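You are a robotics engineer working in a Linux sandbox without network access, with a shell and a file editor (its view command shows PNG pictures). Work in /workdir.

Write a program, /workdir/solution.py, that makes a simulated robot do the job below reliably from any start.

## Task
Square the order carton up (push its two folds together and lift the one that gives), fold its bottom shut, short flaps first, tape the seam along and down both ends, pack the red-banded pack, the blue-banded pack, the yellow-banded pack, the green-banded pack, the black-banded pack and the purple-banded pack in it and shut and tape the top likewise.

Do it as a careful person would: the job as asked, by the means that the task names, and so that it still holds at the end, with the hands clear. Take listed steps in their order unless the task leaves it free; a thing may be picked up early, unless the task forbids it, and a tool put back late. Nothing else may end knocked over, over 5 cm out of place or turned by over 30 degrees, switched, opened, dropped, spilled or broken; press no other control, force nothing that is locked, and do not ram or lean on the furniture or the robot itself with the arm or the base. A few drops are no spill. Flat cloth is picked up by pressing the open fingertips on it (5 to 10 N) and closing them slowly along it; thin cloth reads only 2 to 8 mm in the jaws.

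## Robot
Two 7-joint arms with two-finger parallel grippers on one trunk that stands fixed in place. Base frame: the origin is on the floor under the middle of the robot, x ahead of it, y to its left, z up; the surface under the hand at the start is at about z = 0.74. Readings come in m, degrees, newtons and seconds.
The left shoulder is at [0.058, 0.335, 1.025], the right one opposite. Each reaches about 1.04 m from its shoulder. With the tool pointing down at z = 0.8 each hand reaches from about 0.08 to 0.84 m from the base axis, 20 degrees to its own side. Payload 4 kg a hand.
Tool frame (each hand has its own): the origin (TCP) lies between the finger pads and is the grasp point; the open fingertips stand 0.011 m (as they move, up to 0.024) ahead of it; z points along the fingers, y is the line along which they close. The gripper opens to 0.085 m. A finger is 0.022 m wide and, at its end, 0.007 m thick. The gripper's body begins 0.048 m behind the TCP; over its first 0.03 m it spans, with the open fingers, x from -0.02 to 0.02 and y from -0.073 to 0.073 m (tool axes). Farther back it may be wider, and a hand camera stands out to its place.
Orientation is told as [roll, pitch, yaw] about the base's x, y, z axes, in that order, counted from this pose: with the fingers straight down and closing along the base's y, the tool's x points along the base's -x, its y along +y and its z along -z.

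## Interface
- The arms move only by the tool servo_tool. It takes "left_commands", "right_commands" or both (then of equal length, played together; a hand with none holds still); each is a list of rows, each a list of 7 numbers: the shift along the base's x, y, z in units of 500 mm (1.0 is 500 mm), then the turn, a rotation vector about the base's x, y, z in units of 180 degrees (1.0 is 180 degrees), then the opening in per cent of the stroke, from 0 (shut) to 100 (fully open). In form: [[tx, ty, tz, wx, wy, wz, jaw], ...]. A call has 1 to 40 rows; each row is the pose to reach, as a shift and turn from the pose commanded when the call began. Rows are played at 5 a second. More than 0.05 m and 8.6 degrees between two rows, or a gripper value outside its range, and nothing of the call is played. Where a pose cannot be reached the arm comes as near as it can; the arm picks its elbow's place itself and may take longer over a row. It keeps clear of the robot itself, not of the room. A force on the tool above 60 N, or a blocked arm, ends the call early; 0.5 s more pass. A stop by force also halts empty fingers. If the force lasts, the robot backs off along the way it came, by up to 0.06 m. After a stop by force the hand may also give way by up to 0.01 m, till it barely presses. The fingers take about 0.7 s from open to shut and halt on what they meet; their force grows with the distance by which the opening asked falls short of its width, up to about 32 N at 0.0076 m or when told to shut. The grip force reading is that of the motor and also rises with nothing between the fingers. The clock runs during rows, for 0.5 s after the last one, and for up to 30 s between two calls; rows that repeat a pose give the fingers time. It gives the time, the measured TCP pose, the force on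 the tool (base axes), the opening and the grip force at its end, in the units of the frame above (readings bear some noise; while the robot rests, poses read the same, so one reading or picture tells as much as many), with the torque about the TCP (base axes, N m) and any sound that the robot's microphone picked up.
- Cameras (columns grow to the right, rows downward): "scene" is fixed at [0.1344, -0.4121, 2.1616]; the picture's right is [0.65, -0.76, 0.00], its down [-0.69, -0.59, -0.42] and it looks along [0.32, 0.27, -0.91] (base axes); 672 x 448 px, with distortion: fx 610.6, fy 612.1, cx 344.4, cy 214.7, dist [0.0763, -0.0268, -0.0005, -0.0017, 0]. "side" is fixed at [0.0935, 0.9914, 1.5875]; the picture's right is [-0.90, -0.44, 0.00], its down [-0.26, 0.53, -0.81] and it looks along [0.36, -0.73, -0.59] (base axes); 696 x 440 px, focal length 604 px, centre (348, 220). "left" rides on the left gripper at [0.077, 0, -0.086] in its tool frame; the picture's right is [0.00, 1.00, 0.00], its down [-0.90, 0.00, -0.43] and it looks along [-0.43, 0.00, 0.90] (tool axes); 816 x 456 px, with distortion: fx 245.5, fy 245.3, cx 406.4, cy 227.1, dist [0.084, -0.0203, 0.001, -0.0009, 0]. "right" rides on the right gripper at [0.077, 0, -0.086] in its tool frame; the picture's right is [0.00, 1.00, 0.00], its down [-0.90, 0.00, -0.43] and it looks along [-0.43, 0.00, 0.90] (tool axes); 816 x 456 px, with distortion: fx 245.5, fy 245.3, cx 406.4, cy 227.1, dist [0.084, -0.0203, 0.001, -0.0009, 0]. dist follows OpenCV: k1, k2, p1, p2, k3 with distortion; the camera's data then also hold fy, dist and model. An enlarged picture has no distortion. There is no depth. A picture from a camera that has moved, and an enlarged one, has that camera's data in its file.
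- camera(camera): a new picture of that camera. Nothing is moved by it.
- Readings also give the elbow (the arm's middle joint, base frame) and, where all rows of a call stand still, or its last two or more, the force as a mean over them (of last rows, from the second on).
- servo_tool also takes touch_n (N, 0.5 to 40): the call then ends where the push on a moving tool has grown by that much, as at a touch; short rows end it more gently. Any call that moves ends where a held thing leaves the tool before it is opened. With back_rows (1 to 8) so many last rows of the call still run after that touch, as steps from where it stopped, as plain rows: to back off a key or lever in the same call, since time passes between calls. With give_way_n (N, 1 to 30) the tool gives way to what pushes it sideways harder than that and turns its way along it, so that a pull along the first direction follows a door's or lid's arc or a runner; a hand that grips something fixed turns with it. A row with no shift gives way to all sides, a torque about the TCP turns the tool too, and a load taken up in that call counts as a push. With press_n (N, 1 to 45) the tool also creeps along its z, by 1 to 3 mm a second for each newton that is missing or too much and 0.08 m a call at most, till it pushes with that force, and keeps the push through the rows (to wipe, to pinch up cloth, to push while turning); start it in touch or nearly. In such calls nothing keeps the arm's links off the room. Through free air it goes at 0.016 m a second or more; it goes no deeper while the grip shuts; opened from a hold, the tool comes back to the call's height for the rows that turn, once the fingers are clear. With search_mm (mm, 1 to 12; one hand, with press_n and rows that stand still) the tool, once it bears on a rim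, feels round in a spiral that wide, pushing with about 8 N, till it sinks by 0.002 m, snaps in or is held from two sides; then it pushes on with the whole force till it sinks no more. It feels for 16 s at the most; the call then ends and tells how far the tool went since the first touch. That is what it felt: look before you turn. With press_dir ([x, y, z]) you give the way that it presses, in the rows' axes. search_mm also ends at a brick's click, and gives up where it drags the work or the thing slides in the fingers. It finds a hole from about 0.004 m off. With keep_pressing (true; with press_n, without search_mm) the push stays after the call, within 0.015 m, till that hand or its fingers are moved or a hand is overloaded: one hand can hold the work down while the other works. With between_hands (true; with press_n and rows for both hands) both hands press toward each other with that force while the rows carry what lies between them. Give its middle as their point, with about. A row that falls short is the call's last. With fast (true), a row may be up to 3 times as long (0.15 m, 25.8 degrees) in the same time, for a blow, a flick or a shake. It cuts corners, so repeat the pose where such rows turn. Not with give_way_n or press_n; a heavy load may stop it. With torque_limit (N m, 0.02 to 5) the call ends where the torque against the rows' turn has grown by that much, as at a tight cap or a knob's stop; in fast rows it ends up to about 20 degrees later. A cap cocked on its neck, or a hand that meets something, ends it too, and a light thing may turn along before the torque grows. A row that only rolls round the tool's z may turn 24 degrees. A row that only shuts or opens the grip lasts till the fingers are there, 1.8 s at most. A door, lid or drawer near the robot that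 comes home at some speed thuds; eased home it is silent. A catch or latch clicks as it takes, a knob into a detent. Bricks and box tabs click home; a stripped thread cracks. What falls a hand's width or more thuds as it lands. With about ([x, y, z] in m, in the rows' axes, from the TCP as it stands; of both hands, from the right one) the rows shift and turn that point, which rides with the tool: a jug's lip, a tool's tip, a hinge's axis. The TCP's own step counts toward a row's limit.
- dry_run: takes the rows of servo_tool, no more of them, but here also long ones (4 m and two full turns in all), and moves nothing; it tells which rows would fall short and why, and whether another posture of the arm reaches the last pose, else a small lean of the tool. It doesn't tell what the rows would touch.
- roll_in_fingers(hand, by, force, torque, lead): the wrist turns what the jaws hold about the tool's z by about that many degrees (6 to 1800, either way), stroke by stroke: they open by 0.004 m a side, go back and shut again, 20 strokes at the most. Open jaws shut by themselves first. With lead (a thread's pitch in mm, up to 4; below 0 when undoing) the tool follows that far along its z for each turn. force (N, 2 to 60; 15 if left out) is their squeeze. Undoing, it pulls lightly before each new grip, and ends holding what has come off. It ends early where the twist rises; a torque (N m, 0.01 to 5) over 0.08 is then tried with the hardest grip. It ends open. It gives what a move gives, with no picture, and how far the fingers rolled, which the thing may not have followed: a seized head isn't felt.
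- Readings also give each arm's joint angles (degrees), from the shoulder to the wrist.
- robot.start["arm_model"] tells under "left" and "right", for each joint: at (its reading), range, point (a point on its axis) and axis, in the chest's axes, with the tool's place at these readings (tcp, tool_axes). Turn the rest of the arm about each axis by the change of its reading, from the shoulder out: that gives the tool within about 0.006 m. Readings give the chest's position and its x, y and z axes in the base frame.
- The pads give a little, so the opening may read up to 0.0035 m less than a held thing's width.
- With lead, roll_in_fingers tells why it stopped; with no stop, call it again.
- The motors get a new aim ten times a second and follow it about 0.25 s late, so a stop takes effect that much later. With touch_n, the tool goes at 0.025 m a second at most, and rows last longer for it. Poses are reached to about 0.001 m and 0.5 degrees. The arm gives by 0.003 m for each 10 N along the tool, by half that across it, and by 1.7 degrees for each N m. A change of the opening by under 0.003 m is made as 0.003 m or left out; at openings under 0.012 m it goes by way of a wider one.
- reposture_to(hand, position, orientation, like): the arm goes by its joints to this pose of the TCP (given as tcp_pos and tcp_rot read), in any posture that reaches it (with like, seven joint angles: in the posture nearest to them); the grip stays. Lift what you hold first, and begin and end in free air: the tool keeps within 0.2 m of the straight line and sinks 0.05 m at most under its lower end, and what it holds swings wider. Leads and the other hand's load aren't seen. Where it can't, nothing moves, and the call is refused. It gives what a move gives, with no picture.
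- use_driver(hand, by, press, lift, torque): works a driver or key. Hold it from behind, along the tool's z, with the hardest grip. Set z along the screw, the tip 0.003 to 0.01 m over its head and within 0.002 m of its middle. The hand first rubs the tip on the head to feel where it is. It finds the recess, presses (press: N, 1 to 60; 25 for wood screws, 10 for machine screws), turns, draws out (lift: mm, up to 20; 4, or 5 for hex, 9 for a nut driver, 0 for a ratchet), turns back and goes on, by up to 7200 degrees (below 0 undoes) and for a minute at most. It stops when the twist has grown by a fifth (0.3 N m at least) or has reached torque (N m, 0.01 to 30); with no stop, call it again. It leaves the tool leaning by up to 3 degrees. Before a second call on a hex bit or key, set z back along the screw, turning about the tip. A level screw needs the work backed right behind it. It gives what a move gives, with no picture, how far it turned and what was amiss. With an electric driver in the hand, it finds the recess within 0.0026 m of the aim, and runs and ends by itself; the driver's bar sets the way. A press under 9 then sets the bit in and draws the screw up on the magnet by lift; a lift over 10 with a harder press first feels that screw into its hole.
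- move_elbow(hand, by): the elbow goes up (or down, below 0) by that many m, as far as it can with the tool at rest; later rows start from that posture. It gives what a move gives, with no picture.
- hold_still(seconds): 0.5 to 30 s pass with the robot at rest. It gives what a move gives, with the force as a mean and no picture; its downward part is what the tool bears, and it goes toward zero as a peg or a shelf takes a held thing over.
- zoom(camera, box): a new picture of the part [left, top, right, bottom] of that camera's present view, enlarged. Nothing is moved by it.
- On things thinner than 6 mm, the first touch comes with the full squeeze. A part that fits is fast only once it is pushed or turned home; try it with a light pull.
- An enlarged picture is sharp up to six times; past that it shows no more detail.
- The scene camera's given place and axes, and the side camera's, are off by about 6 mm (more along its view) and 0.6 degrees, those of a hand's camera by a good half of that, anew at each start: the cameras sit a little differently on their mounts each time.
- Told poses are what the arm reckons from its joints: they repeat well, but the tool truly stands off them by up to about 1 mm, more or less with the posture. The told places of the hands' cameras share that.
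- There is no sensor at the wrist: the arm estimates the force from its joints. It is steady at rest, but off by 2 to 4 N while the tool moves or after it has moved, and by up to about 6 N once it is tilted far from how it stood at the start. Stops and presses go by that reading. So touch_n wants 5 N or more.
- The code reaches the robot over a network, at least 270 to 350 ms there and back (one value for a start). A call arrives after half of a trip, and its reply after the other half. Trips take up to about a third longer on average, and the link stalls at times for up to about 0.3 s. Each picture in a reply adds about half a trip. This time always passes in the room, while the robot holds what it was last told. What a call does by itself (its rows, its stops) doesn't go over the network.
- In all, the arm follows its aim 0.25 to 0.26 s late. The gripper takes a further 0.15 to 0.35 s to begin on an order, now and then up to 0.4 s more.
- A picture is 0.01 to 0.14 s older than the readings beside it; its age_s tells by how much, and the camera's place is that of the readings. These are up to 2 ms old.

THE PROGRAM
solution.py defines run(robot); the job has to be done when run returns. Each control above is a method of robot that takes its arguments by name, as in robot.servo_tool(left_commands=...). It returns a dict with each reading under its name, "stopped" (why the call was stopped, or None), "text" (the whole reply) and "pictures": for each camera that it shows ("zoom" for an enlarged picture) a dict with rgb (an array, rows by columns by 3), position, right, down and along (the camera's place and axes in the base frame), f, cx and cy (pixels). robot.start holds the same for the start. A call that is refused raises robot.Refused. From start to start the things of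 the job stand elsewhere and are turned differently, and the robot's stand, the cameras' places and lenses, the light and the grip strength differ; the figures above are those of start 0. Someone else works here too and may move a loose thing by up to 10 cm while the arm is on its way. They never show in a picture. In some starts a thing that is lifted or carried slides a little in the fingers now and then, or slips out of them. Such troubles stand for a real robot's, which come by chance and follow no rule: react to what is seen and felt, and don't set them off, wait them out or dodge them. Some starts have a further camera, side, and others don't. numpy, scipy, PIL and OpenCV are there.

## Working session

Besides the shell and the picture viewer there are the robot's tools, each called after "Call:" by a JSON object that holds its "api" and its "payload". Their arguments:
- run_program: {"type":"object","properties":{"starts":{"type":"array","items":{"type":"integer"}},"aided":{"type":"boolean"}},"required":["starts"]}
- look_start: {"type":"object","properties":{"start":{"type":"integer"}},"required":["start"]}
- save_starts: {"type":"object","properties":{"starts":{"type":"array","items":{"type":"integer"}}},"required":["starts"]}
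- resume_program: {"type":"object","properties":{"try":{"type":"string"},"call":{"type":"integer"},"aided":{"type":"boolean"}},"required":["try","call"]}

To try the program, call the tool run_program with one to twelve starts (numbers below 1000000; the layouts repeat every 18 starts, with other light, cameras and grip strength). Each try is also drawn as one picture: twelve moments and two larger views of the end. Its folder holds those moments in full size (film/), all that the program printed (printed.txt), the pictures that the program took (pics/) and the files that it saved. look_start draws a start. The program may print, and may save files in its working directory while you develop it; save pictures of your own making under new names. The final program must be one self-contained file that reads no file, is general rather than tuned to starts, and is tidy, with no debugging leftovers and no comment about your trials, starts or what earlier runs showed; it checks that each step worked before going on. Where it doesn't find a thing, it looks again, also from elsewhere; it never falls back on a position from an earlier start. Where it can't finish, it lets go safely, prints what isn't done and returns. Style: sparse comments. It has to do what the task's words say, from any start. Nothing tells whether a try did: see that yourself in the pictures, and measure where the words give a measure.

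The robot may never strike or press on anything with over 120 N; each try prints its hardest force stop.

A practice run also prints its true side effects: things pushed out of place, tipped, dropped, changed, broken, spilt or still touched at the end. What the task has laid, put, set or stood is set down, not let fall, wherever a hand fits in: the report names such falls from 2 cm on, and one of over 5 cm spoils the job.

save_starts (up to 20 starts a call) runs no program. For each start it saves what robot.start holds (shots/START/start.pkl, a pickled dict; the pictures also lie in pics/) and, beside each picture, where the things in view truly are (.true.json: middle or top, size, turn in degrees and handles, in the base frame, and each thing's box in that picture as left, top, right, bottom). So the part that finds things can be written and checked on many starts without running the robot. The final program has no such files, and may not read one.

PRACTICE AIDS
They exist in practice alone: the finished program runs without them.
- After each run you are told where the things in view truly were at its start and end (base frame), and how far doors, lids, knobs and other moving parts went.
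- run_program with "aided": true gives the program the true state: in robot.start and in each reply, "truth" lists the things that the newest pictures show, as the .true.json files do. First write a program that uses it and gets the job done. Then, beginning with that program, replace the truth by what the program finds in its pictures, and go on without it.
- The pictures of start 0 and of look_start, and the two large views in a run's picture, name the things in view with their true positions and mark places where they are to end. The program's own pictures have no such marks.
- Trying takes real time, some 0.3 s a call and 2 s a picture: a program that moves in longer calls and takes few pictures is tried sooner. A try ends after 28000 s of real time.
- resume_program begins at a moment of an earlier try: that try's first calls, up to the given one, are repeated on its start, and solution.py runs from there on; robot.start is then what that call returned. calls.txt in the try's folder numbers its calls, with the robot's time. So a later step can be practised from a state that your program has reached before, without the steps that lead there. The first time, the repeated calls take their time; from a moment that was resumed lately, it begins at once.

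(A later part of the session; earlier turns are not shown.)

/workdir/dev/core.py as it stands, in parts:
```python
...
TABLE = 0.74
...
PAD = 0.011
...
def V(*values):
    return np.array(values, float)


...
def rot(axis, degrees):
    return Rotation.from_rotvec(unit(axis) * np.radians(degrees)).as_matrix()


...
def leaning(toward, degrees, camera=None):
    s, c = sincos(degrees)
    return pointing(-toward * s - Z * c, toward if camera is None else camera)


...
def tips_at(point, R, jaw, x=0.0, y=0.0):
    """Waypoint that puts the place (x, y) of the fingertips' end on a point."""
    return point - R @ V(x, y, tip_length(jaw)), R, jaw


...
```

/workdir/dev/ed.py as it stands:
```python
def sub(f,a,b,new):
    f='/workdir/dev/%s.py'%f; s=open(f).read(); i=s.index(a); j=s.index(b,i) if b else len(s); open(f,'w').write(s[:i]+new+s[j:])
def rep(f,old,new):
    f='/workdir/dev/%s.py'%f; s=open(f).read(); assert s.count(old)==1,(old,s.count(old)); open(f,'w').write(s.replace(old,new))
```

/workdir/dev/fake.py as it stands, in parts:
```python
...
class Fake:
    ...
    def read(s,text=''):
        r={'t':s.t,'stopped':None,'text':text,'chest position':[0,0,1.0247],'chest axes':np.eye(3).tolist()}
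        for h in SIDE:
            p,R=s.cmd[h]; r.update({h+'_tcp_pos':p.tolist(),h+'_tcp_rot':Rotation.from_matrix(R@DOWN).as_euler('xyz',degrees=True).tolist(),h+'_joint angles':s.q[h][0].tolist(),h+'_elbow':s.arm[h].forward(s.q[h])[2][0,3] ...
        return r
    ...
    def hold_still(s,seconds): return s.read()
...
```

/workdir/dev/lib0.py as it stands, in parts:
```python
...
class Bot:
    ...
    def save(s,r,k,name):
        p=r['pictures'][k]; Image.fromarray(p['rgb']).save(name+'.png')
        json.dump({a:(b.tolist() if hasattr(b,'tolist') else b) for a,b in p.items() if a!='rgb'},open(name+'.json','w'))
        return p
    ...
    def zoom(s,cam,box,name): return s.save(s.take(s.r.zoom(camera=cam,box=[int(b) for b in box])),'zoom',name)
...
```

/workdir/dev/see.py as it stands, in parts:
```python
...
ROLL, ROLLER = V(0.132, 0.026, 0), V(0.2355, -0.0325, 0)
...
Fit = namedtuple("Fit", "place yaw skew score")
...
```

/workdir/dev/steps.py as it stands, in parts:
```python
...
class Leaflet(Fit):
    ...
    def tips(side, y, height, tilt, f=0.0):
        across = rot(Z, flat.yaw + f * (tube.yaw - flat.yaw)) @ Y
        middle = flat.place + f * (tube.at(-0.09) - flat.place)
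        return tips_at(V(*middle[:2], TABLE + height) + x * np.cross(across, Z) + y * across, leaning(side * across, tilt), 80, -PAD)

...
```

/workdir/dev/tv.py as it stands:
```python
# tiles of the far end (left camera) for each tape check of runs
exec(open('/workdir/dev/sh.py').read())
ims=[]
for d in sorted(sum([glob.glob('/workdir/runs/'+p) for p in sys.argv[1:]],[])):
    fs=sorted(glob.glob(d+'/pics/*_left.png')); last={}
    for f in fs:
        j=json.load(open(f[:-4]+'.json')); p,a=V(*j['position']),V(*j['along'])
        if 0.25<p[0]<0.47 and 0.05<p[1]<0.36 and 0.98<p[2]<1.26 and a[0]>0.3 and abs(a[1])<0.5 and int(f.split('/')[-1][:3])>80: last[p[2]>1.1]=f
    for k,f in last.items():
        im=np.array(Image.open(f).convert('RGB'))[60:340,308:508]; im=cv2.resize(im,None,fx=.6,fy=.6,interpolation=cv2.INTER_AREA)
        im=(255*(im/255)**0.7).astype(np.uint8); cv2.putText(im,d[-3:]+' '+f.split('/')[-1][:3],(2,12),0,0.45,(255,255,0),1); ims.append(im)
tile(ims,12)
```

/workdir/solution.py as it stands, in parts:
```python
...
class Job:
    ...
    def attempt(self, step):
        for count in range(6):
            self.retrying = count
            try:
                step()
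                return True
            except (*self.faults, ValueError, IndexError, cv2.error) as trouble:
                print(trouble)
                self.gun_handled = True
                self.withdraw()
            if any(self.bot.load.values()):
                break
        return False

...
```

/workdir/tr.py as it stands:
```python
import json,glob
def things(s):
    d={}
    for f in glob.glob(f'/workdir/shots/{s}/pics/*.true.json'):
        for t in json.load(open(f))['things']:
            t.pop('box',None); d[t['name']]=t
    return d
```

```bash
cd /workdir; sed -n '/def square/,/def turn/p' dev/job.py; sed -n '/^def squaring/,/^def quarter/p' dev/steps.py | head -60; ls runs/077_start231/pics/*.png | xargs -n1 basename | tr '\n' ' '; sed -n '20,50p' runs/077_start231/calls.txt | tr '\n' ';'
```

```text
    def square(self):
        if not self.carton:
            self.open_up()
        self.find_carton()

    def open_up(self):
        bot, gun = self.bot, self.seen["tape gun"]
        tube = Carton(self.spot - 0.02 * Y, 0, TABLE + 2 * HALF_WIDE + SKIN, 0, HALF_TUBE - SKIN)
        flat = self.seen["flat carton"]
        if flat.score < 0.45 or self.retrying:
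            flat = self.find("flat carton")
        for _ in range(4):
            ways = squaring(flat, tube, gun)
            for h in SIDE:
                bot.reach(h, sum(ways[h], []))
            fits = [locate_loose("flat carton", self.view(h), flat.place, 0.12) for h in SIDE]
            before, flat = flat, Fit(*(np.mean(v, 0) for v in zip(*fits))) if same_pose(*fits) else best_of(fits)
            self.seen["flat carton"] = flat
            require(flat.score > 0.45, "the flat carton is not under the hands")
            if same_pose(flat, before, 0.02):
                break
        ways, squeezes = squaring(flat, tube, gun), []
        for stage, speed in enumerate((0.1, 0.1, 0.04, 0.025)):
            bot.move(speed, hold=2, **{h: ways[h][stage] for h in SIDE})
            squeezes.append(bot.squeeze(Y))
            show(bot, 'sq')
        require(squeezes[-1] - squeezes[1] > 6, "the fingers do not hold the folds")
        bot.move(0.06, hold=2, **{h: ways[h][4] for h in SIDE})
        over, back, off, away = ways["right"][5:]
        bot.move(0.05, hold=35, right=over)
        press = bot.force("right")[2]
        bot.move(0.05, hold=3, right=back)
        bot.move(0.015, hold=3, right=off)
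        bot.move(0.15, hold=2, right=away)
        show(bot, 'press %.1f' % (press - bot.force("right")[2]), [])
        require(press - bot.force("right")[2] > 4, "the carton has not opened")
        self.expect(tube)

    def turn(self, goal, rising, half, grip, camera, slants, offset=0.0):
def squaring(flat, tube, gun):
    """Both hands' paths, stage by stage. Each fingertip's edge sits in the groove of a fold, clear of the gun's roll,
    and the carton is drawn to the tube's place while it opens."""
    roll = (gun.place + rot(Z, gun.yaw) @ ROLL - flat.place) @ rot(Z, flat.yaw)
    x = max((0, 0.012, -0.012, 0.024, -0.024), key=lambda x: min(np.hypot(abs(roll[0] - x) - 0.038, roll[1] + 0.236), 0.064))

    def tips(side, y, height, tilt, f=0.0):
        across = rot(Z, flat.yaw + f * (tube.yaw - flat.yaw)) @ Y
        middle = flat.place + f * (tube.at(-0.09) - flat.place)
        return tips_at(V(*middle[:2], TABLE + height) + x * np.cross(across, Z) + y * across, leaning(side * across, tilt), 80, -PAD)

    def arc(angle, f=1.0, radius=0.177):
        s, c = sincos(angle)
        return tips(-1, -0.02 - radius * c, 0.0036 + radius * s, np.clip(45 - angle / 2, -15, 12), f)

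    rising = ((28, 0), (36, 0.12), (44, 0.32), (53, 0.56), (62, 0.8), (71, 1), (80, 1), (87, 1))
    return {"left": [[tips(1, 0.19, 0.2, 8)], [tips(1, 0.18, 0.08, 8)],
                     [tips(1, 0.18, 0.016, 8), tips(1, 0.212, 0.015, 8), tips(1, 0.212, 0.0038, 8)],
                     [tips(1, 0.196, 0.0038, 8), tips(1, 0.19, 0.0038, 8), tips(1, 0.184, 0.0038, 9.5)],
                     [tips(1, 0.2, 0.005, 10, f) for _, f in rising] + [tips(1, 0.23, 0.06, 15, 1), tips(1, 0.4, 0.22, 10, 1)]],
            "right": [[tips(-1, -0.19, 0.2, 8)], [tips(-1, -0.16, 0.08, 6)],
                      [tips(-1, -0.16, 0.025, 6), tips(-1, -0.214, 0.025, 8), tips(-1, -0.214, 0.01, 12)],
                      [tips(-1, -0.196, 0.01, 12), tips(-1, -0.19, 0.058, 12), tips(-1, -0.184, 0.058, 12)],
                      [arc(a, f) for a, f in rising],
                      [arc(a) for a in (100, 112, 124, 130, 137)], [arc(a) for a in (130, 120, 110, 100, 90)],
                      [arc(90, 1, 0.19)], [arc(90, 1, 0.27)]]}


def quarter_turn(bot, start, goal, rising, half, grip, camera, slants):
000_left.png 000_right.png 000_scene.png 000_side.png 001_left.png 002_right.png 008_left.png 010_left.png 013_left.png 020_right.png 022_right.png 025_right.png 031_left.png 033_right.png 050_right.png 054_left.png 055_right.png 072_right.png 076_left.png 077_right.png 092_right.png 096_left.png 097_right.png 111_right.png 115_left.png 116_right.png 130_right.png 134_left.png 135_right.png 20 51.7 s servo_tool;21 66.8 s servo_tool;22 71.4 s servo_tool;23 71.8 s camera;24 72.6 s camera;25 74.6 s servo_tool;26 77.3 s servo_tool;27 82.1 s servo_tool;28 86.6 s servo_tool;29 88.2 s servo_tool;30 91.2 s servo_tool;31 92.6 s servo_tool;32 95.0 s servo_tool;33 99.9 s servo_tool;34 104.3 s servo_tool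;35 107.7 s servo_tool;36 108.1 s camera;37 113.7 s servo_tool;38 118.1 s servo_tool;39 118.5 s camera;40 119.4 s camera;41 121.4 s servo_tool;42 124.1 s servo_tool;43 128.8 s servo_tool;44 133.3 s servo_tool;45 134.9 s servo_tool;46 137.8 s servo_tool;47 139.3 s servo_tool;48 141.5 s servo_tool;49 146.3 s servo_tool;50 150.8 s servo_tool;
```

View /workdir/runs/077_start231/film.png

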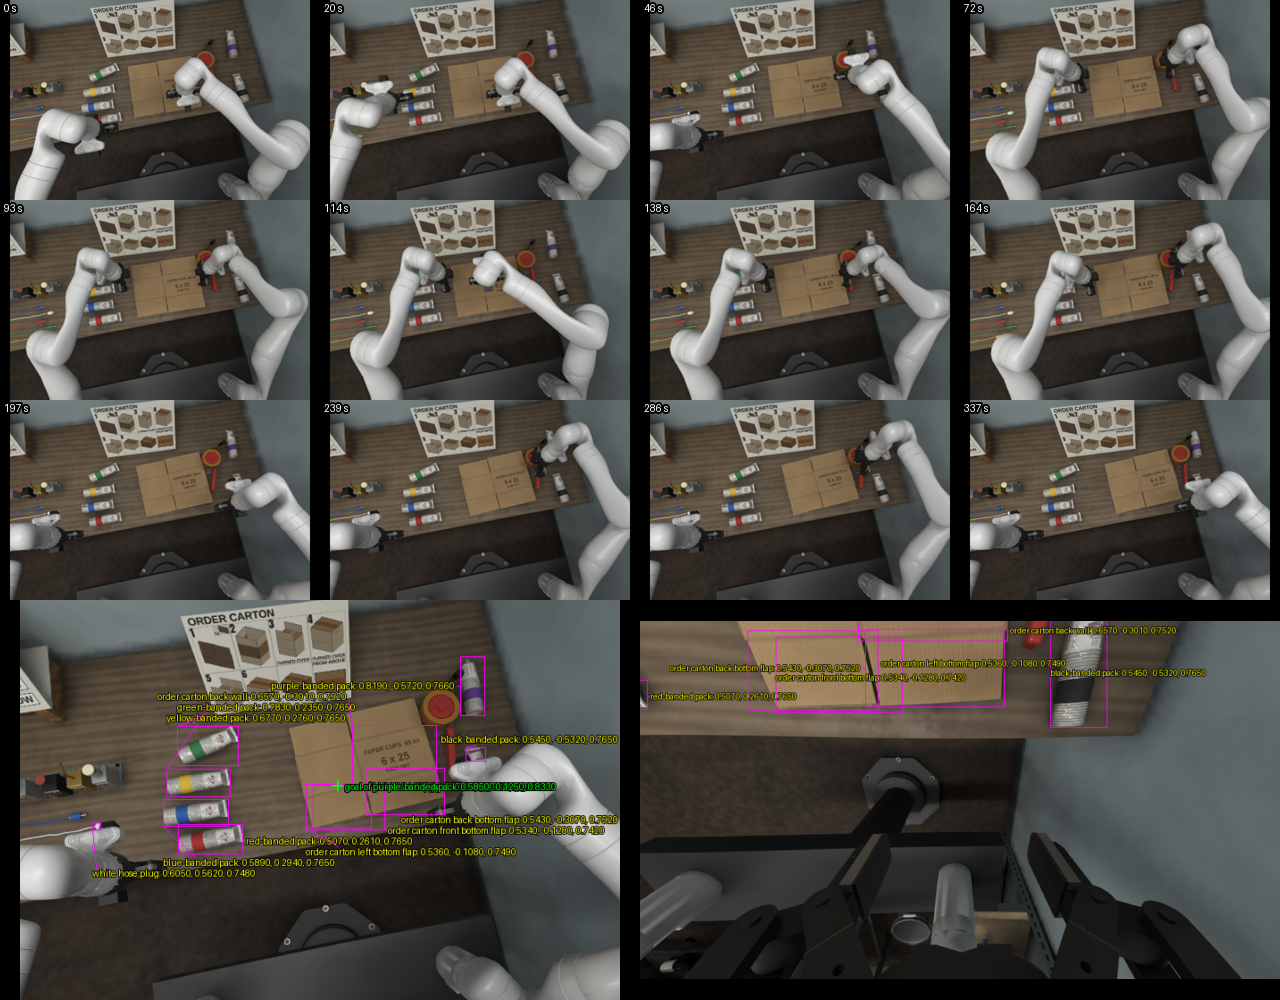

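```bash
cd /workdir && cat mk2; ./mk2 - 0 2; sed -i 's/for count in range(6)/for count in range(2)/' solution.py; python3 dev/tv.py '077*'; ls runs/077_start240/pics/*.png | xargs -n1 basename | tail -62 | head -26 | tr '\n' ' '
```

```text
#!/bin/bash
# mk2 [RUN STEP [STOP]] ; extra code from dev/x.py
cd /workdir; cat dev/core.py dev/see.py dev/steps.py dev/job.py dev/dbg.py dev/x.py > solution.py
if [ -n "$1" ] && [ "$1" != - ]; then echo "STATE='$(cat runs/$1/state$2.txt)'" >> solution.py; grep -h "^== $2 " runs/$1/log.txt; fi
if [ -n "$3" ]; then echo "STOP=$3" >> solution.py; fi
python3 -m py_compile solution.py
333_right.png 342_right.png 345_right.png 347_right.png 351_right.png 354_right.png 362_right.png 366_left.png 371_left.png 386_right.png 388_right.png 398_left.png 401_right.png 408_left.png 434_left.png 437_right.png 445_right.png 447_left.png 449_right.png 453_right.png 460_left.png 462_right.png 469_left.png 494_left.png 498_right.png 506_right.png 
```

Call:
{"api": "run_program", "payload": {"starts": [231], "aided": true}}

```text
start 231: the program ran to its end; ended at 131 s after 39 calls; force stops 0; side effects: none; picture: runs/078_start231/film.png
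truly, at the start (base frame, m): order carton middle [0.643, -0.007, 0.742], turned -91.0 degrees; red-banded pack middle [0.507, 0.261, 0.765], turned 1.0 degrees; order carton inside top [0.581, -0.006, 0.833], turned -91.0 degrees; blue-banded pack middle [0.589, 0.294, 0.765], turned -2.0 degrees; yellow-banded pack middle [0.677, 0.276, 0.765], turned 0.0 degrees; green-banded pack middle [0.783, 0.235, 0.765], turned 15.0 degrees; black-banded pack middle [0.545, -0.532, 0.765], turned 93.0 degrees; purple-banded pack middle [0.822, -0.548, 0.765], turned 84.0 degrees; order carton back bottom flap middle [0.526, -0.185, 0.752], turned to 0.0 degrees (shut 90.0, open 0.0); order carton back wall middle [0.64, -0.187, 0.752], turned to 178.0 degrees (shut 90.0, open 0.0); order carton front bottom flap middle [0.529, -0.005, 0.742], turned to 0.0 degrees (shut 90.0, open 0.0); order carton left bottom flap middle [0.533, 0.015, 0.749], turned to 0.0 degrees (shut 90.0, open 0.0); order carton left wall middle [0.643, 0.013, 0.749], turned to 2.0 degrees (shut 90.0, open 0.0); order carton back top flap middle [0.754, -0.189, 0.752], turned to 0.0 degrees (shut 90.0, open 0.0); red tape gun middle [0.705, -0.372, 0.769], turned -1.0 degrees; order carton front top flap middle [0.757, -0.01, 0.742], turned to 0.0 degrees (shut 90.0, open 0.0)
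truly, at the end (base frame, m): order carton middle [0.584, 0.003, 0.742], turned -90.0 degrees; red-banded pack middle [0.507, 0.261, 0.765], turned 1.0 degrees; order carton inside top [0.522, 0.003, 0.833], turned -90.0 degrees; blue-banded pack middle [0.589, 0.294, 0.765], turned -2.0 degrees; yellow-banded pack middle [0.677, 0.276, 0.765], turned 0.0 degrees; green-banded pack middle [0.783, 0.235, 0.765], turned 15.0 degrees; black-banded pack middle [0.545, -0.532, 0.765], turned 93.0 degrees; purple-banded pack middle [0.822, -0.548, 0.765], turned 84.0 degrees; order carton back wall middle [0.584, 0.009, 0.925], turned to 88.1 degrees (shut 90.0, open 0.0); order carton back bottom flap middle [0.47, 0.009, 0.925], turned to 0.0 degrees (shut 90.0, open 0.0); order carton back top flap middle [0.698, 0.009, 0.925], turned to 0.0 degrees (shut 90.0, open 0.0); order carton left wall middle [0.584, 0.118, 0.834], turned to 91.9 degrees (shut 90.0, open 0.0); order carton right wall middle [0.584, -0.106, 0.834], turned to 91.9 degrees (shut 90.0, open 0.0); order carton left bottom flap middle [0.474, 0.118, 0.834], turned to -0.0 degrees (shut 90.0, open 0.0); order carton right bottom flap middle [0.474, -0.106, 0.834], turned to -0.0 degrees (shut 90.0, open 0.0); order carton left top flap middle [0.694, 0.117, 0.834], turned to -0.0 degrees (shut 90.0, open 0.0)
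truly, parts that move: order carton back bottom flap turns from 90 (shut) to 0 (open) degrees: 0 at the start, 0 to 0 on the way, 0 at the end; order carton back wall turns from 90 (shut) to 0 (open) degrees: 178 at the start, 45 to 178 on the way, 88.1 at the end; order carton front bottom flap turns from 90 (shut) to 0 (open) degrees: 0 at the start, 0 to 0 on the way, 0 at the end; order carton left bottom flap turns from 90 (shut) to 0 (open) degrees: 0 at the start, 0 to 0 on the way, -0 at the end; order carton left wall turns from 90 (shut) to 0 (open) degrees: 2 at the start, 2 to 135 on the way, 91.9 at the end; order carton back top flap turns from 90 (shut) to 0 (open) degrees: 0 at the start, 0 to 0 on the way, 0 at the end; order carton front top flap turns from 90 (shut) to 0 (open) degrees: 0 at the start, 0 to 0.1 on the way, 0.1 at the end; order carton right bottom flap turns from 90 (shut) to 0 (open) degrees: -0 at the start, -0 to -0 on the way, -0 at the end
1@20 troubles 0
```

```bash
cd /workdir && cut -c1-170 runs/078_start231/log.txt | tail -32; for r in runs/074_start213 runs/076_start214 runs/076_start221; do grep "^sq" $r/log.txt | tail -2; done
```

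```text
== 0 look over the table #0 t0
  elbow left -0.015 [-25  19 -63  85  16  86 142]
  elbow left -0.052 [-31  36 -93  85  36  96 121]
  elbow right -0.015 [ -6  34 -47  78  24  78 140]
  elbow right -0.107 [-17  56 -91  78  56  98 116]
   wall -0.657 spot [0.585 0.03 ] scores 46 80 82 93 94 95 94 88 98
== 1 square the carton #20 t53
   see #23 l:flat [ 0.639 -0.1  ] -1/0.0 (59) err [-2.3 -3. ] -0.0
   see #24 l:flat [ 0.646 -0.1  ] -2/0.0 (58) err [ 4.3 -3.2] -1.4
sq #25 | l [649 103 954] F[-1.  -1.6  0. ] w68 | r [ 637 -303  955] F[-1.6 -0.3  0. ] w68
sq #26 | l [648  93 834] F[-1.7 -0.4  0.8] w68 | r [ 637 -273  836] F[-0.1 -0.7 -1. ] w68
sq #27 | l [649 125 758] F[-1.7 -1.7  1.6] w68 | r [ 637 -327  768] F[-0.8  0.6  6.4] w69
    moved #28 order ca [0.644, -0.011, 0.754] -92.0 7
sq #28 | l [651 111 758] F[-2.  15.3  2. ] w68 | r [ 636 -311  812] F[ -2.4 -15.1   1.1] w68
    moved #29 order ca [0.584, -0.009, 0.742] -90.0 0
    moved #31 order ca [0.585, 0.011, 0.742] -90.0 0
  #33 servo stopped in row 5 (right hand): the held thing left the tool
press 10.8 #36
   see #39 locate [0.584 0.007] 1/0.0 (96) err [-0.1  0.9] 0.6
END
squeeze 8.8 #147 | l [624 160 915] F[ 7.3  3.5 -1.1] w52 | r [498 -36 914] F[-8.9 -6.2 -0.1] w52
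squeeze 7.9 #162 | l [587 146 908] F[2.7 6.  0.1] w52 | r [579 -86 909] F[-4.3 -6.5  1.4] w52
squeeze 8.3 #160 | l [624 158 915] F[ 7.7  4.2 -2. ] w52 | r [491 -35 914] F[-6.  -4.2  0.1] w52
squeeze 9.1 #171 | l [586 146 908] F[ 3.4  6.7 -2.5] w52 | r [574 -86 911] F[-4.1 -6.1  1.1] w52
sq #27 | l [592 298 758] F[-2.6 15.  -0.1] w68 | r [ 631 -120  812] F[ -0.6 -14.    1.4] w68
squeeze 7.7 #48 | l [562 150 876] F[ 0.9  8.9 -1.5] w52 | r [ 562 -124  876] F[-3.5 -7.7 -0.3] w52
```

View /workdir/pics/m.png

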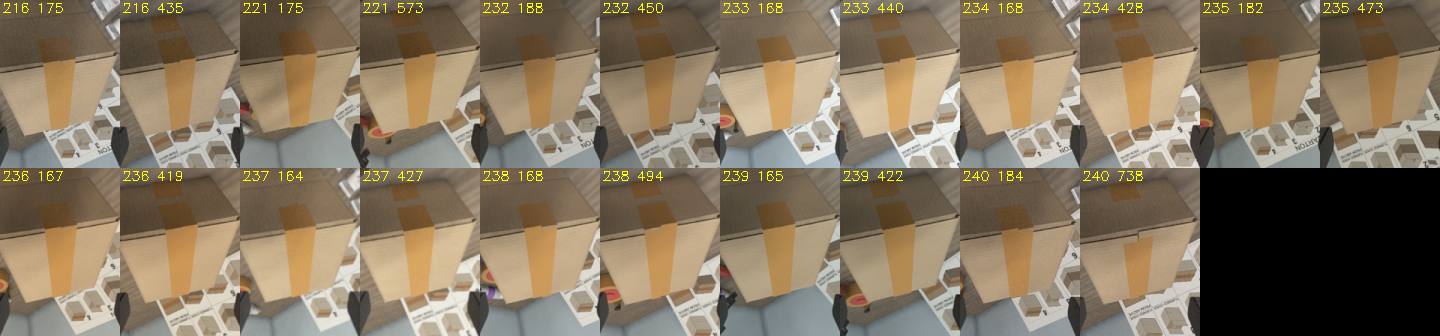

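```bash
cd /workdir && cat > solution.py <<'EOF'
import numpy as np
from PIL import Image
def run(robot):
    r=robot.hold_still(seconds=0.5)
    for k in ('left_tcp_pos','left_ft_force','right_tcp_pos','right_tcp_rot','right_ft_force','right_torque'): print(k,r[k])
    for cam in ('side','scene'):
        c=robot.camera(camera=cam)['pictures'][cam]; d=np.array(r['right_tcp_pos'])-c['position']; z=d@c['along']; u=np.array([c['cx']+c['f']*(d@c['right'])/z,c['cy']+c['f']*(d@c['down'])/z]); q=c['f']*0.1/z
        Image.fromarray(robot.zoom(camera=cam,box=[int(v) for v in (u[0]-q*1.5,u[1]-q,u[0]+q*1.5,u[1]+q)])['pictures']['zoom']['rgb']).save('z'+cam+'.png')
    Image.fromarray(robot.camera(camera='right')['pictures']['right']['rgb']).save('zr.png')
    Image.fromarray(robot.camera(camera='left')['pictures']['left']['rgb']).save('zl.png')
EOF
```

```text
(no output)
```

Call:
{"api": "resume_program", "payload": {"try": "077_start231", "call": 27, "aided": true}}

```text
start 231: the program ran to its end; ended at 88 s after 7 calls; force stops 0; side effects: order gun is still touched; picture: runs/079_start231/film.png
truly, at the start (base frame, m): order carton middle [0.643, -0.007, 0.742], turned -91.0 degrees; red-banded pack middle [0.507, 0.261, 0.765], turned 1.0 degrees; order carton inside top [0.581, -0.006, 0.833], turned -91.0 degrees; blue-banded pack middle [0.589, 0.294, 0.765], turned -2.0 degrees; yellow-banded pack middle [0.677, 0.276, 0.765], turned 0.0 degrees; green-banded pack middle [0.783, 0.235, 0.765], turned 15.0 degrees; black-banded pack middle [0.545, -0.532, 0.765], turned 93.0 degrees; purple-banded pack middle [0.822, -0.548, 0.765], turned 84.0 degrees; order carton back bottom flap middle [0.526, -0.185, 0.752], turned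 to 0.0 degrees (shut 90.0, open 0.0); order carton back wall middle [0.64, -0.187, 0.752], turned to 178.0 degrees (shut 90.0, open 0.0); order carton front bottom flap middle [0.529, -0.005, 0.742], turned to 0.0 degrees (shut 90.0, open 0.0); order carton left bottom flap middle [0.533, 0.015, 0.749], turned to 0.0 degrees (shut 90.0, open 0.0); order carton left wall middle [0.643, 0.013, 0.749], turned to 2.0 degrees (shut 90.0, open 0.0); order carton back top flap middle [0.754, -0.189, 0.752], turned to 0.0 degrees (shut 90.0, open 0.0); red tape gun middle [0.705, -0.372, 0.769], turned -1.0 degrees; order carton front top flap middle [0.757, -0.01, 0.742], turned to 0.0 degrees (shut 90.0, open 0.0)
truly, at the end (base frame, m): order carton middle [0.643, -0.007, 0.742], turned -91.0 degrees; red-banded pack middle [0.507, 0.261, 0.765], turned 1.0 degrees; order carton inside top [0.581, -0.006, 0.833], turned -91.0 degrees; blue-banded pack middle [0.589, 0.294, 0.765], turned -2.0 degrees; yellow-banded pack middle [0.677, 0.276, 0.765], turned 0.0 degrees; green-banded pack middle [0.783, 0.235, 0.765], turned 15.0 degrees; black-banded pack middle [0.545, -0.532, 0.765], turned 93.0 degrees; purple-banded pack middle [0.822, -0.548, 0.765], turned 84.0 degrees; red tape gun middle [0.706, -0.372, 0.769], turned -1.0 degrees; order carton left wall middle [0.643, 0.013, 0.749], turned to 2.0 degrees (shut 90.0, open 0.0); order carton right wall middle [0.639, -0.208, 0.745], turned to 2.0 degrees (shut 90.0, open 0.0); order carton back wall middle [0.64, -0.187, 0.752], turned to 178.0 degrees (shut 90.0, open 0.0); order carton left top flap middle [0.753, 0.011, 0.749], turned to 0.0 degrees (shut 90.0, open 0.0); order carton right top flap middle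 [0.749, -0.209, 0.745], turned to -0.0 degrees (shut 90.0, open 0.0); order carton left bottom flap middle [0.533, 0.015, 0.749], turned to 0.0 degrees (shut 90.0, open 0.0); order carton right bottom flap middle [0.53, -0.205, 0.745], turned to -0.0 degrees (shut 90.0, open 0.0)
truly, parts that move: order carton back bottom flap turns from 90 (shut) to 0 (open) degrees: 0 at the start, 0 to 0 on the way, 0 at the end; order carton back wall turns from 90 (shut) to 0 (open) degrees: 178 at the start, 178 to 178 on the way, 178 at the end; order carton front bottom flap turns from 90 (shut) to 0 (open) degrees: 0 at the start, 0 to 0 on the way, 0 at the end; order carton left bottom flap turns from 90 (shut) to 0 (open) degrees: 0 at the start, 0 to 0 on the way, 0 at the end; order carton left wall turns from 90 (shut) to 0 (open) degrees: 2 at the start, 2 to 2 on the way, 2 at the end; order carton back top flap turns from 90 (shut) to 0 (open) degrees: 0 at the start, 0 to 0 on the way, 0 at the end; order carton front top flap turns from 90 (shut) to 0 (open) degrees: 0 at the start, 0 to 0 on the way, 0 at the end; order carton left top flap turns from 90 (shut) to 0 (open) degrees: 0 at the start, 0 to 0 on the way, 0 at the end
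left_tcp_pos [0.6547, 0.1254, 0.7586]
left_ft_force [-1.6, -1.5, 0.9]
right_tcp_pos [0.6403, -0.327, 0.77]
right_tcp_rot [-1.1, -12.0, 88.4]
right_ft_force [-1.9, 0.1, 7.9]
right_torque [0.06, -0.46, 0.23]
```

```bash
cd /workdir && ./pv 079_start231 0.7 2 zside zr
```

```text
(no output)
```

View /workdir/pics/m.png

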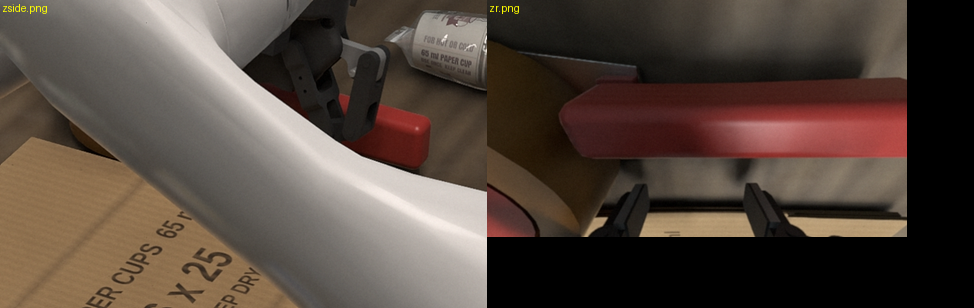

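```bash
cd /workdir; cat > /tmp/a.py <<'EOF'
exec(open('/workdir/dev/sh.py').read())
import re,base64
rows=[]
for r in sorted(glob.glob('runs/06[56]_*')+glob.glob('runs/07[468]_*')):
    L=[l for l in open(r+'/log.txt') if l.startswith('sq #')][:4]
    if len(L)<4: continue
    F=[[V(*map(float,x.split())) for x in re.findall(r'F\[(.*?)\]',l)] for l in L]
    i,n,wall,am,d=pickle.loads(base64.b64decode(open(r+'/state1.txt').read()))
    flat,gun=Fit(*d['seen']['flat carton']),Fit(*d['seen']['tape gun'])
    roll = (gun.place + rot(Z, gun.yaw) @ ROLL - flat.place) @ rot(Z, flat.yaw)
    xs=[max((0, 0.012, -0.012, 0.024, -0.024), key=lambda x: min(np.hypot(max(abs(roll[0] - x) - w,lo), roll[1] + 0.236), 0.064)) for w,lo in ((0.038,-9),(0.058,0))]
    s=int(r.split('start')[1]); rows.append((s%18,s,(roll[:2]*1000).round(),xs,(F[2][0]-F[1][0]).round(),(F[2][1]-F[1][1]).round()))
for x in sorted(rows,key=lambda r:r[:2]): print(*x)
EOF
python3 /tmp/a.py
```

```text
0 144 [  32. -295.] [0.024, 0] [-1.  1. -1.] [-2. -3. -1.]
0 216 [  35. -293.] [0.024, -0.024] [ 0.  2. -1.] [ 1. -2. -1.]
1 145 [  34. -291.] [0.024, -0.024] [ 0. -0. -0.] [0. 0. 1.]
1 217 [  33. -292.] [0.024, 0] [ 0.  2. -0.] [-2.  0. -1.]
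3 219 [ 161. -274.] [0, 0] [ 0. -1.  0.] [-0.  3. -0.]
4 148 [ -67. -309.] [0, 0] [ 1. -2. -0.] [-1. -1.  0.]
4 220 [ -68. -311.] [0, 0] [ 1. -1.  2.] [-0. -1.  0.]
5 149 [ 107. -316.] [0, 0] [ 0.  0. -4.] [ 2. -0.  0.]
5 221 [ 104. -316.] [0, 0] [-2.  1.  2.] [-1. -0.  0.]
6 114 [  50. -320.] [0, 0] [2. 0. 1.] [1. 1. 1.]
6 150 [  50. -323.] [0, 0] [ 1. -0. -0.] [ 1.  0. -2.]
7 151 [ 208. -225.] [0, 0] [-1. -1. -1.] [ 0. -0.  0.]
7 223 [ 208. -226.] [0, 0] [ 2. -0.  3.] [ 0.  1. -1.]
8 116 [ -67. -257.] [0.024, 0.024] [ 0.  1. -0.] [-0.  1.  6.]
8 152 [ -67. -257.] [0.024, 0.024] [-1. -2. -0.] [-1.  3.  5.]
8 224 [ -65. -254.] [0.024, 0.024] [ 1. -1. -0.] [0. 2. 7.]
9 225 [  27. -271.] [0.024, 0] [0. 0. 1.] [1. 2. 5.]
10 118 [   8. -292.] [0.012, 0] [ 1. -0. -1.] [-1. -2.  2.]
10 154 [   7. -293.] [0, 0] [0. 2. 0.] [0. 1. 2.]
11 227 [   2. -278.] [0, 0] [2. 1. 1.] [-0. -0.  1.]
12 228 [  33. -294.] [0.024, 0] [ 1.  0. -0.] [ 1. -2. -0.]
13 157 [   8. -295.] [0, 0] [1. 1. 0.] [-1.  0.  2.]
13 229 [   7. -294.] [0, 0] [-0. -0.  1.] [-1.  0.  0.]
14 122 [  40. -321.] [0, 0] [ 1. -2. -2.] [-0. -0. -1.]
14 158 [  39. -321.] [0, 0] [ 1.  2. -0.] [-1.  0.  0.]
14 212 [  39. -322.] [0, 0] [0. 2. 1.] [-2.  0.  0.]
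14 230 [  37. -321.] [0, 0] [0. 0. 1.] [ 0.  1. -1.]
15 213 [ 102. -262.] [0, -0.024] [-0. -0.  0.] [-1.  1.  7.]
15 231 [ 102. -261.] [0, -0.024] [ 0. -1.  1.] [-1.  1.  7.]
16 124 [  61. -256.] [-0.024, -0.024] [ 0. -1.  1.] [ 1.  3. 12.]
16 142 [  61. -258.] [-0.024, -0.024] [ 1. -1.  2.] [-1.  2. 10.]
16 214 [  62. -261.] [-0.024, -0.024] [ 1. -1. -0.] [-2.  2. 11.]
17 125 [ 125. -250.] [0, 0] [ 2. -1. -0.] [ 2. -1.  1.]
17 161 [ 125. -251.] [0, 0] [0. 0. 1.] [-1. -2. -2.]
17 215 [ 128. -255.] [0, 0] [ 1.  1. -0.] [-1.  0. -2.]
```

```bash
cd /workdir && sed -n '84,107p' dev/core.py; cat > /tmp/e.py <<'EOF'
exec(open('/workdir/dev/ed.py').read())
rep('steps','''Each fingertip's edge sits in the groove of a fold, clear of the gun's roll,
    and the carton is drawn to the tube's place while it opens."""''','''Each fingertip's edge sits in the groove of a fold, and the carton is drawn to
    the tube's place while it opens. The right hand narrows before it sinks, so that its knuckles pass the gun's roll."""''')
rep('steps','abs(roll[0] - x) - 0.038, roll[1] + 0.236), 0.064)','abs(roll[0] - x) - 0.046, roll[1] + 0.242), 0.066)')
rep('steps','''    def tips(side, y, height, tilt, f=0.0):
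''','''    def tips(side, y, height, tilt, f=0.0, jaw=None):
''')
rep('steps','''        return tips_at(V(*middle[:2], TABLE + height) + x * np.cross(across, Z) + y * across, leaning(side * across, tilt), 80, -PAD)''',
'''        return tips_at(V(*middle[:2], TABLE + height) + x * np.cross(across, Z) + y * across,
                       leaning(side * across, tilt), jaw or (80 if side > 0 else 55), -PAD)''')
rep('steps','[tips(1, 0.18, 0.016, 8), tips(1, 0.212, 0.015, 8), tips(1, 0.212, 0.0038, 8)]','[tips(1, 0.18, 0.016, 8), *[tips(1, 0.212, 0.015, 8)] * 2, tips(1, 0.212, 0.0038, 8)]')
rep('steps','''[[tips(-1, -0.19, 0.2, 8)], [tips(-1, -0.16, 0.08, 6)],
                      [tips(-1, -0.16, 0.025, 6), tips(-1, -0.214, 0.025, 8), tips(-1, -0.214, 0.01, 12)],''','''[[tips(-1, -0.19, 0.2, 8, jaw=100)], [tips(-1, -0.16, 0.08, 6, jaw=100)],
                      [tips(-1, -0.16, 0.025, 6, jaw=100), tips(-1, -0.218, 0.025, 12, jaw=100),
                       tips(-1, -0.218, 0.025, 12), tips(-1, -0.213, 0.01, 12)],''')
EOF
python3 /tmp/e.py; ./mk2 - 0 2; sed -i 's/for count in range(6)/for count in range(2)/' solution.py
```

```text
def tip_length(jaw):
    return 0.0245 - 0.05715 * (1 - np.sqrt(1 - ((jaw * 0.000425 - 0.005) / 0.05715) ** 2))


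def tips_at(point, R, jaw, x=0.0, y=0.0):
    """Waypoint that puts the place (x, y) of the fingertips' end on a point."""
    return point - R @ V(x, y, tip_length(jaw)), R, jaw


def shifted(waypoint, by):
    return (waypoint[0] + by, *waypoint[1:])


def steps_between(a, b, step, turn):
    angle = np.degrees(norm(rotvec(b[1] @ a[1].T)))
    return max(1, int(np.ceil(max(norm(b[0] - a[0]) / step, angle / turn) - 1e-6)))


def between(a, b, count):
    turn = rotvec(b[1] @ a[1].T)
    return [(a[0] + f * (b[0] - a[0]), Rotation.from_rotvec(f * turn).as_matrix() @ a[1], *b[2:])
            for f in np.arange(1, count + 1) / count]
```

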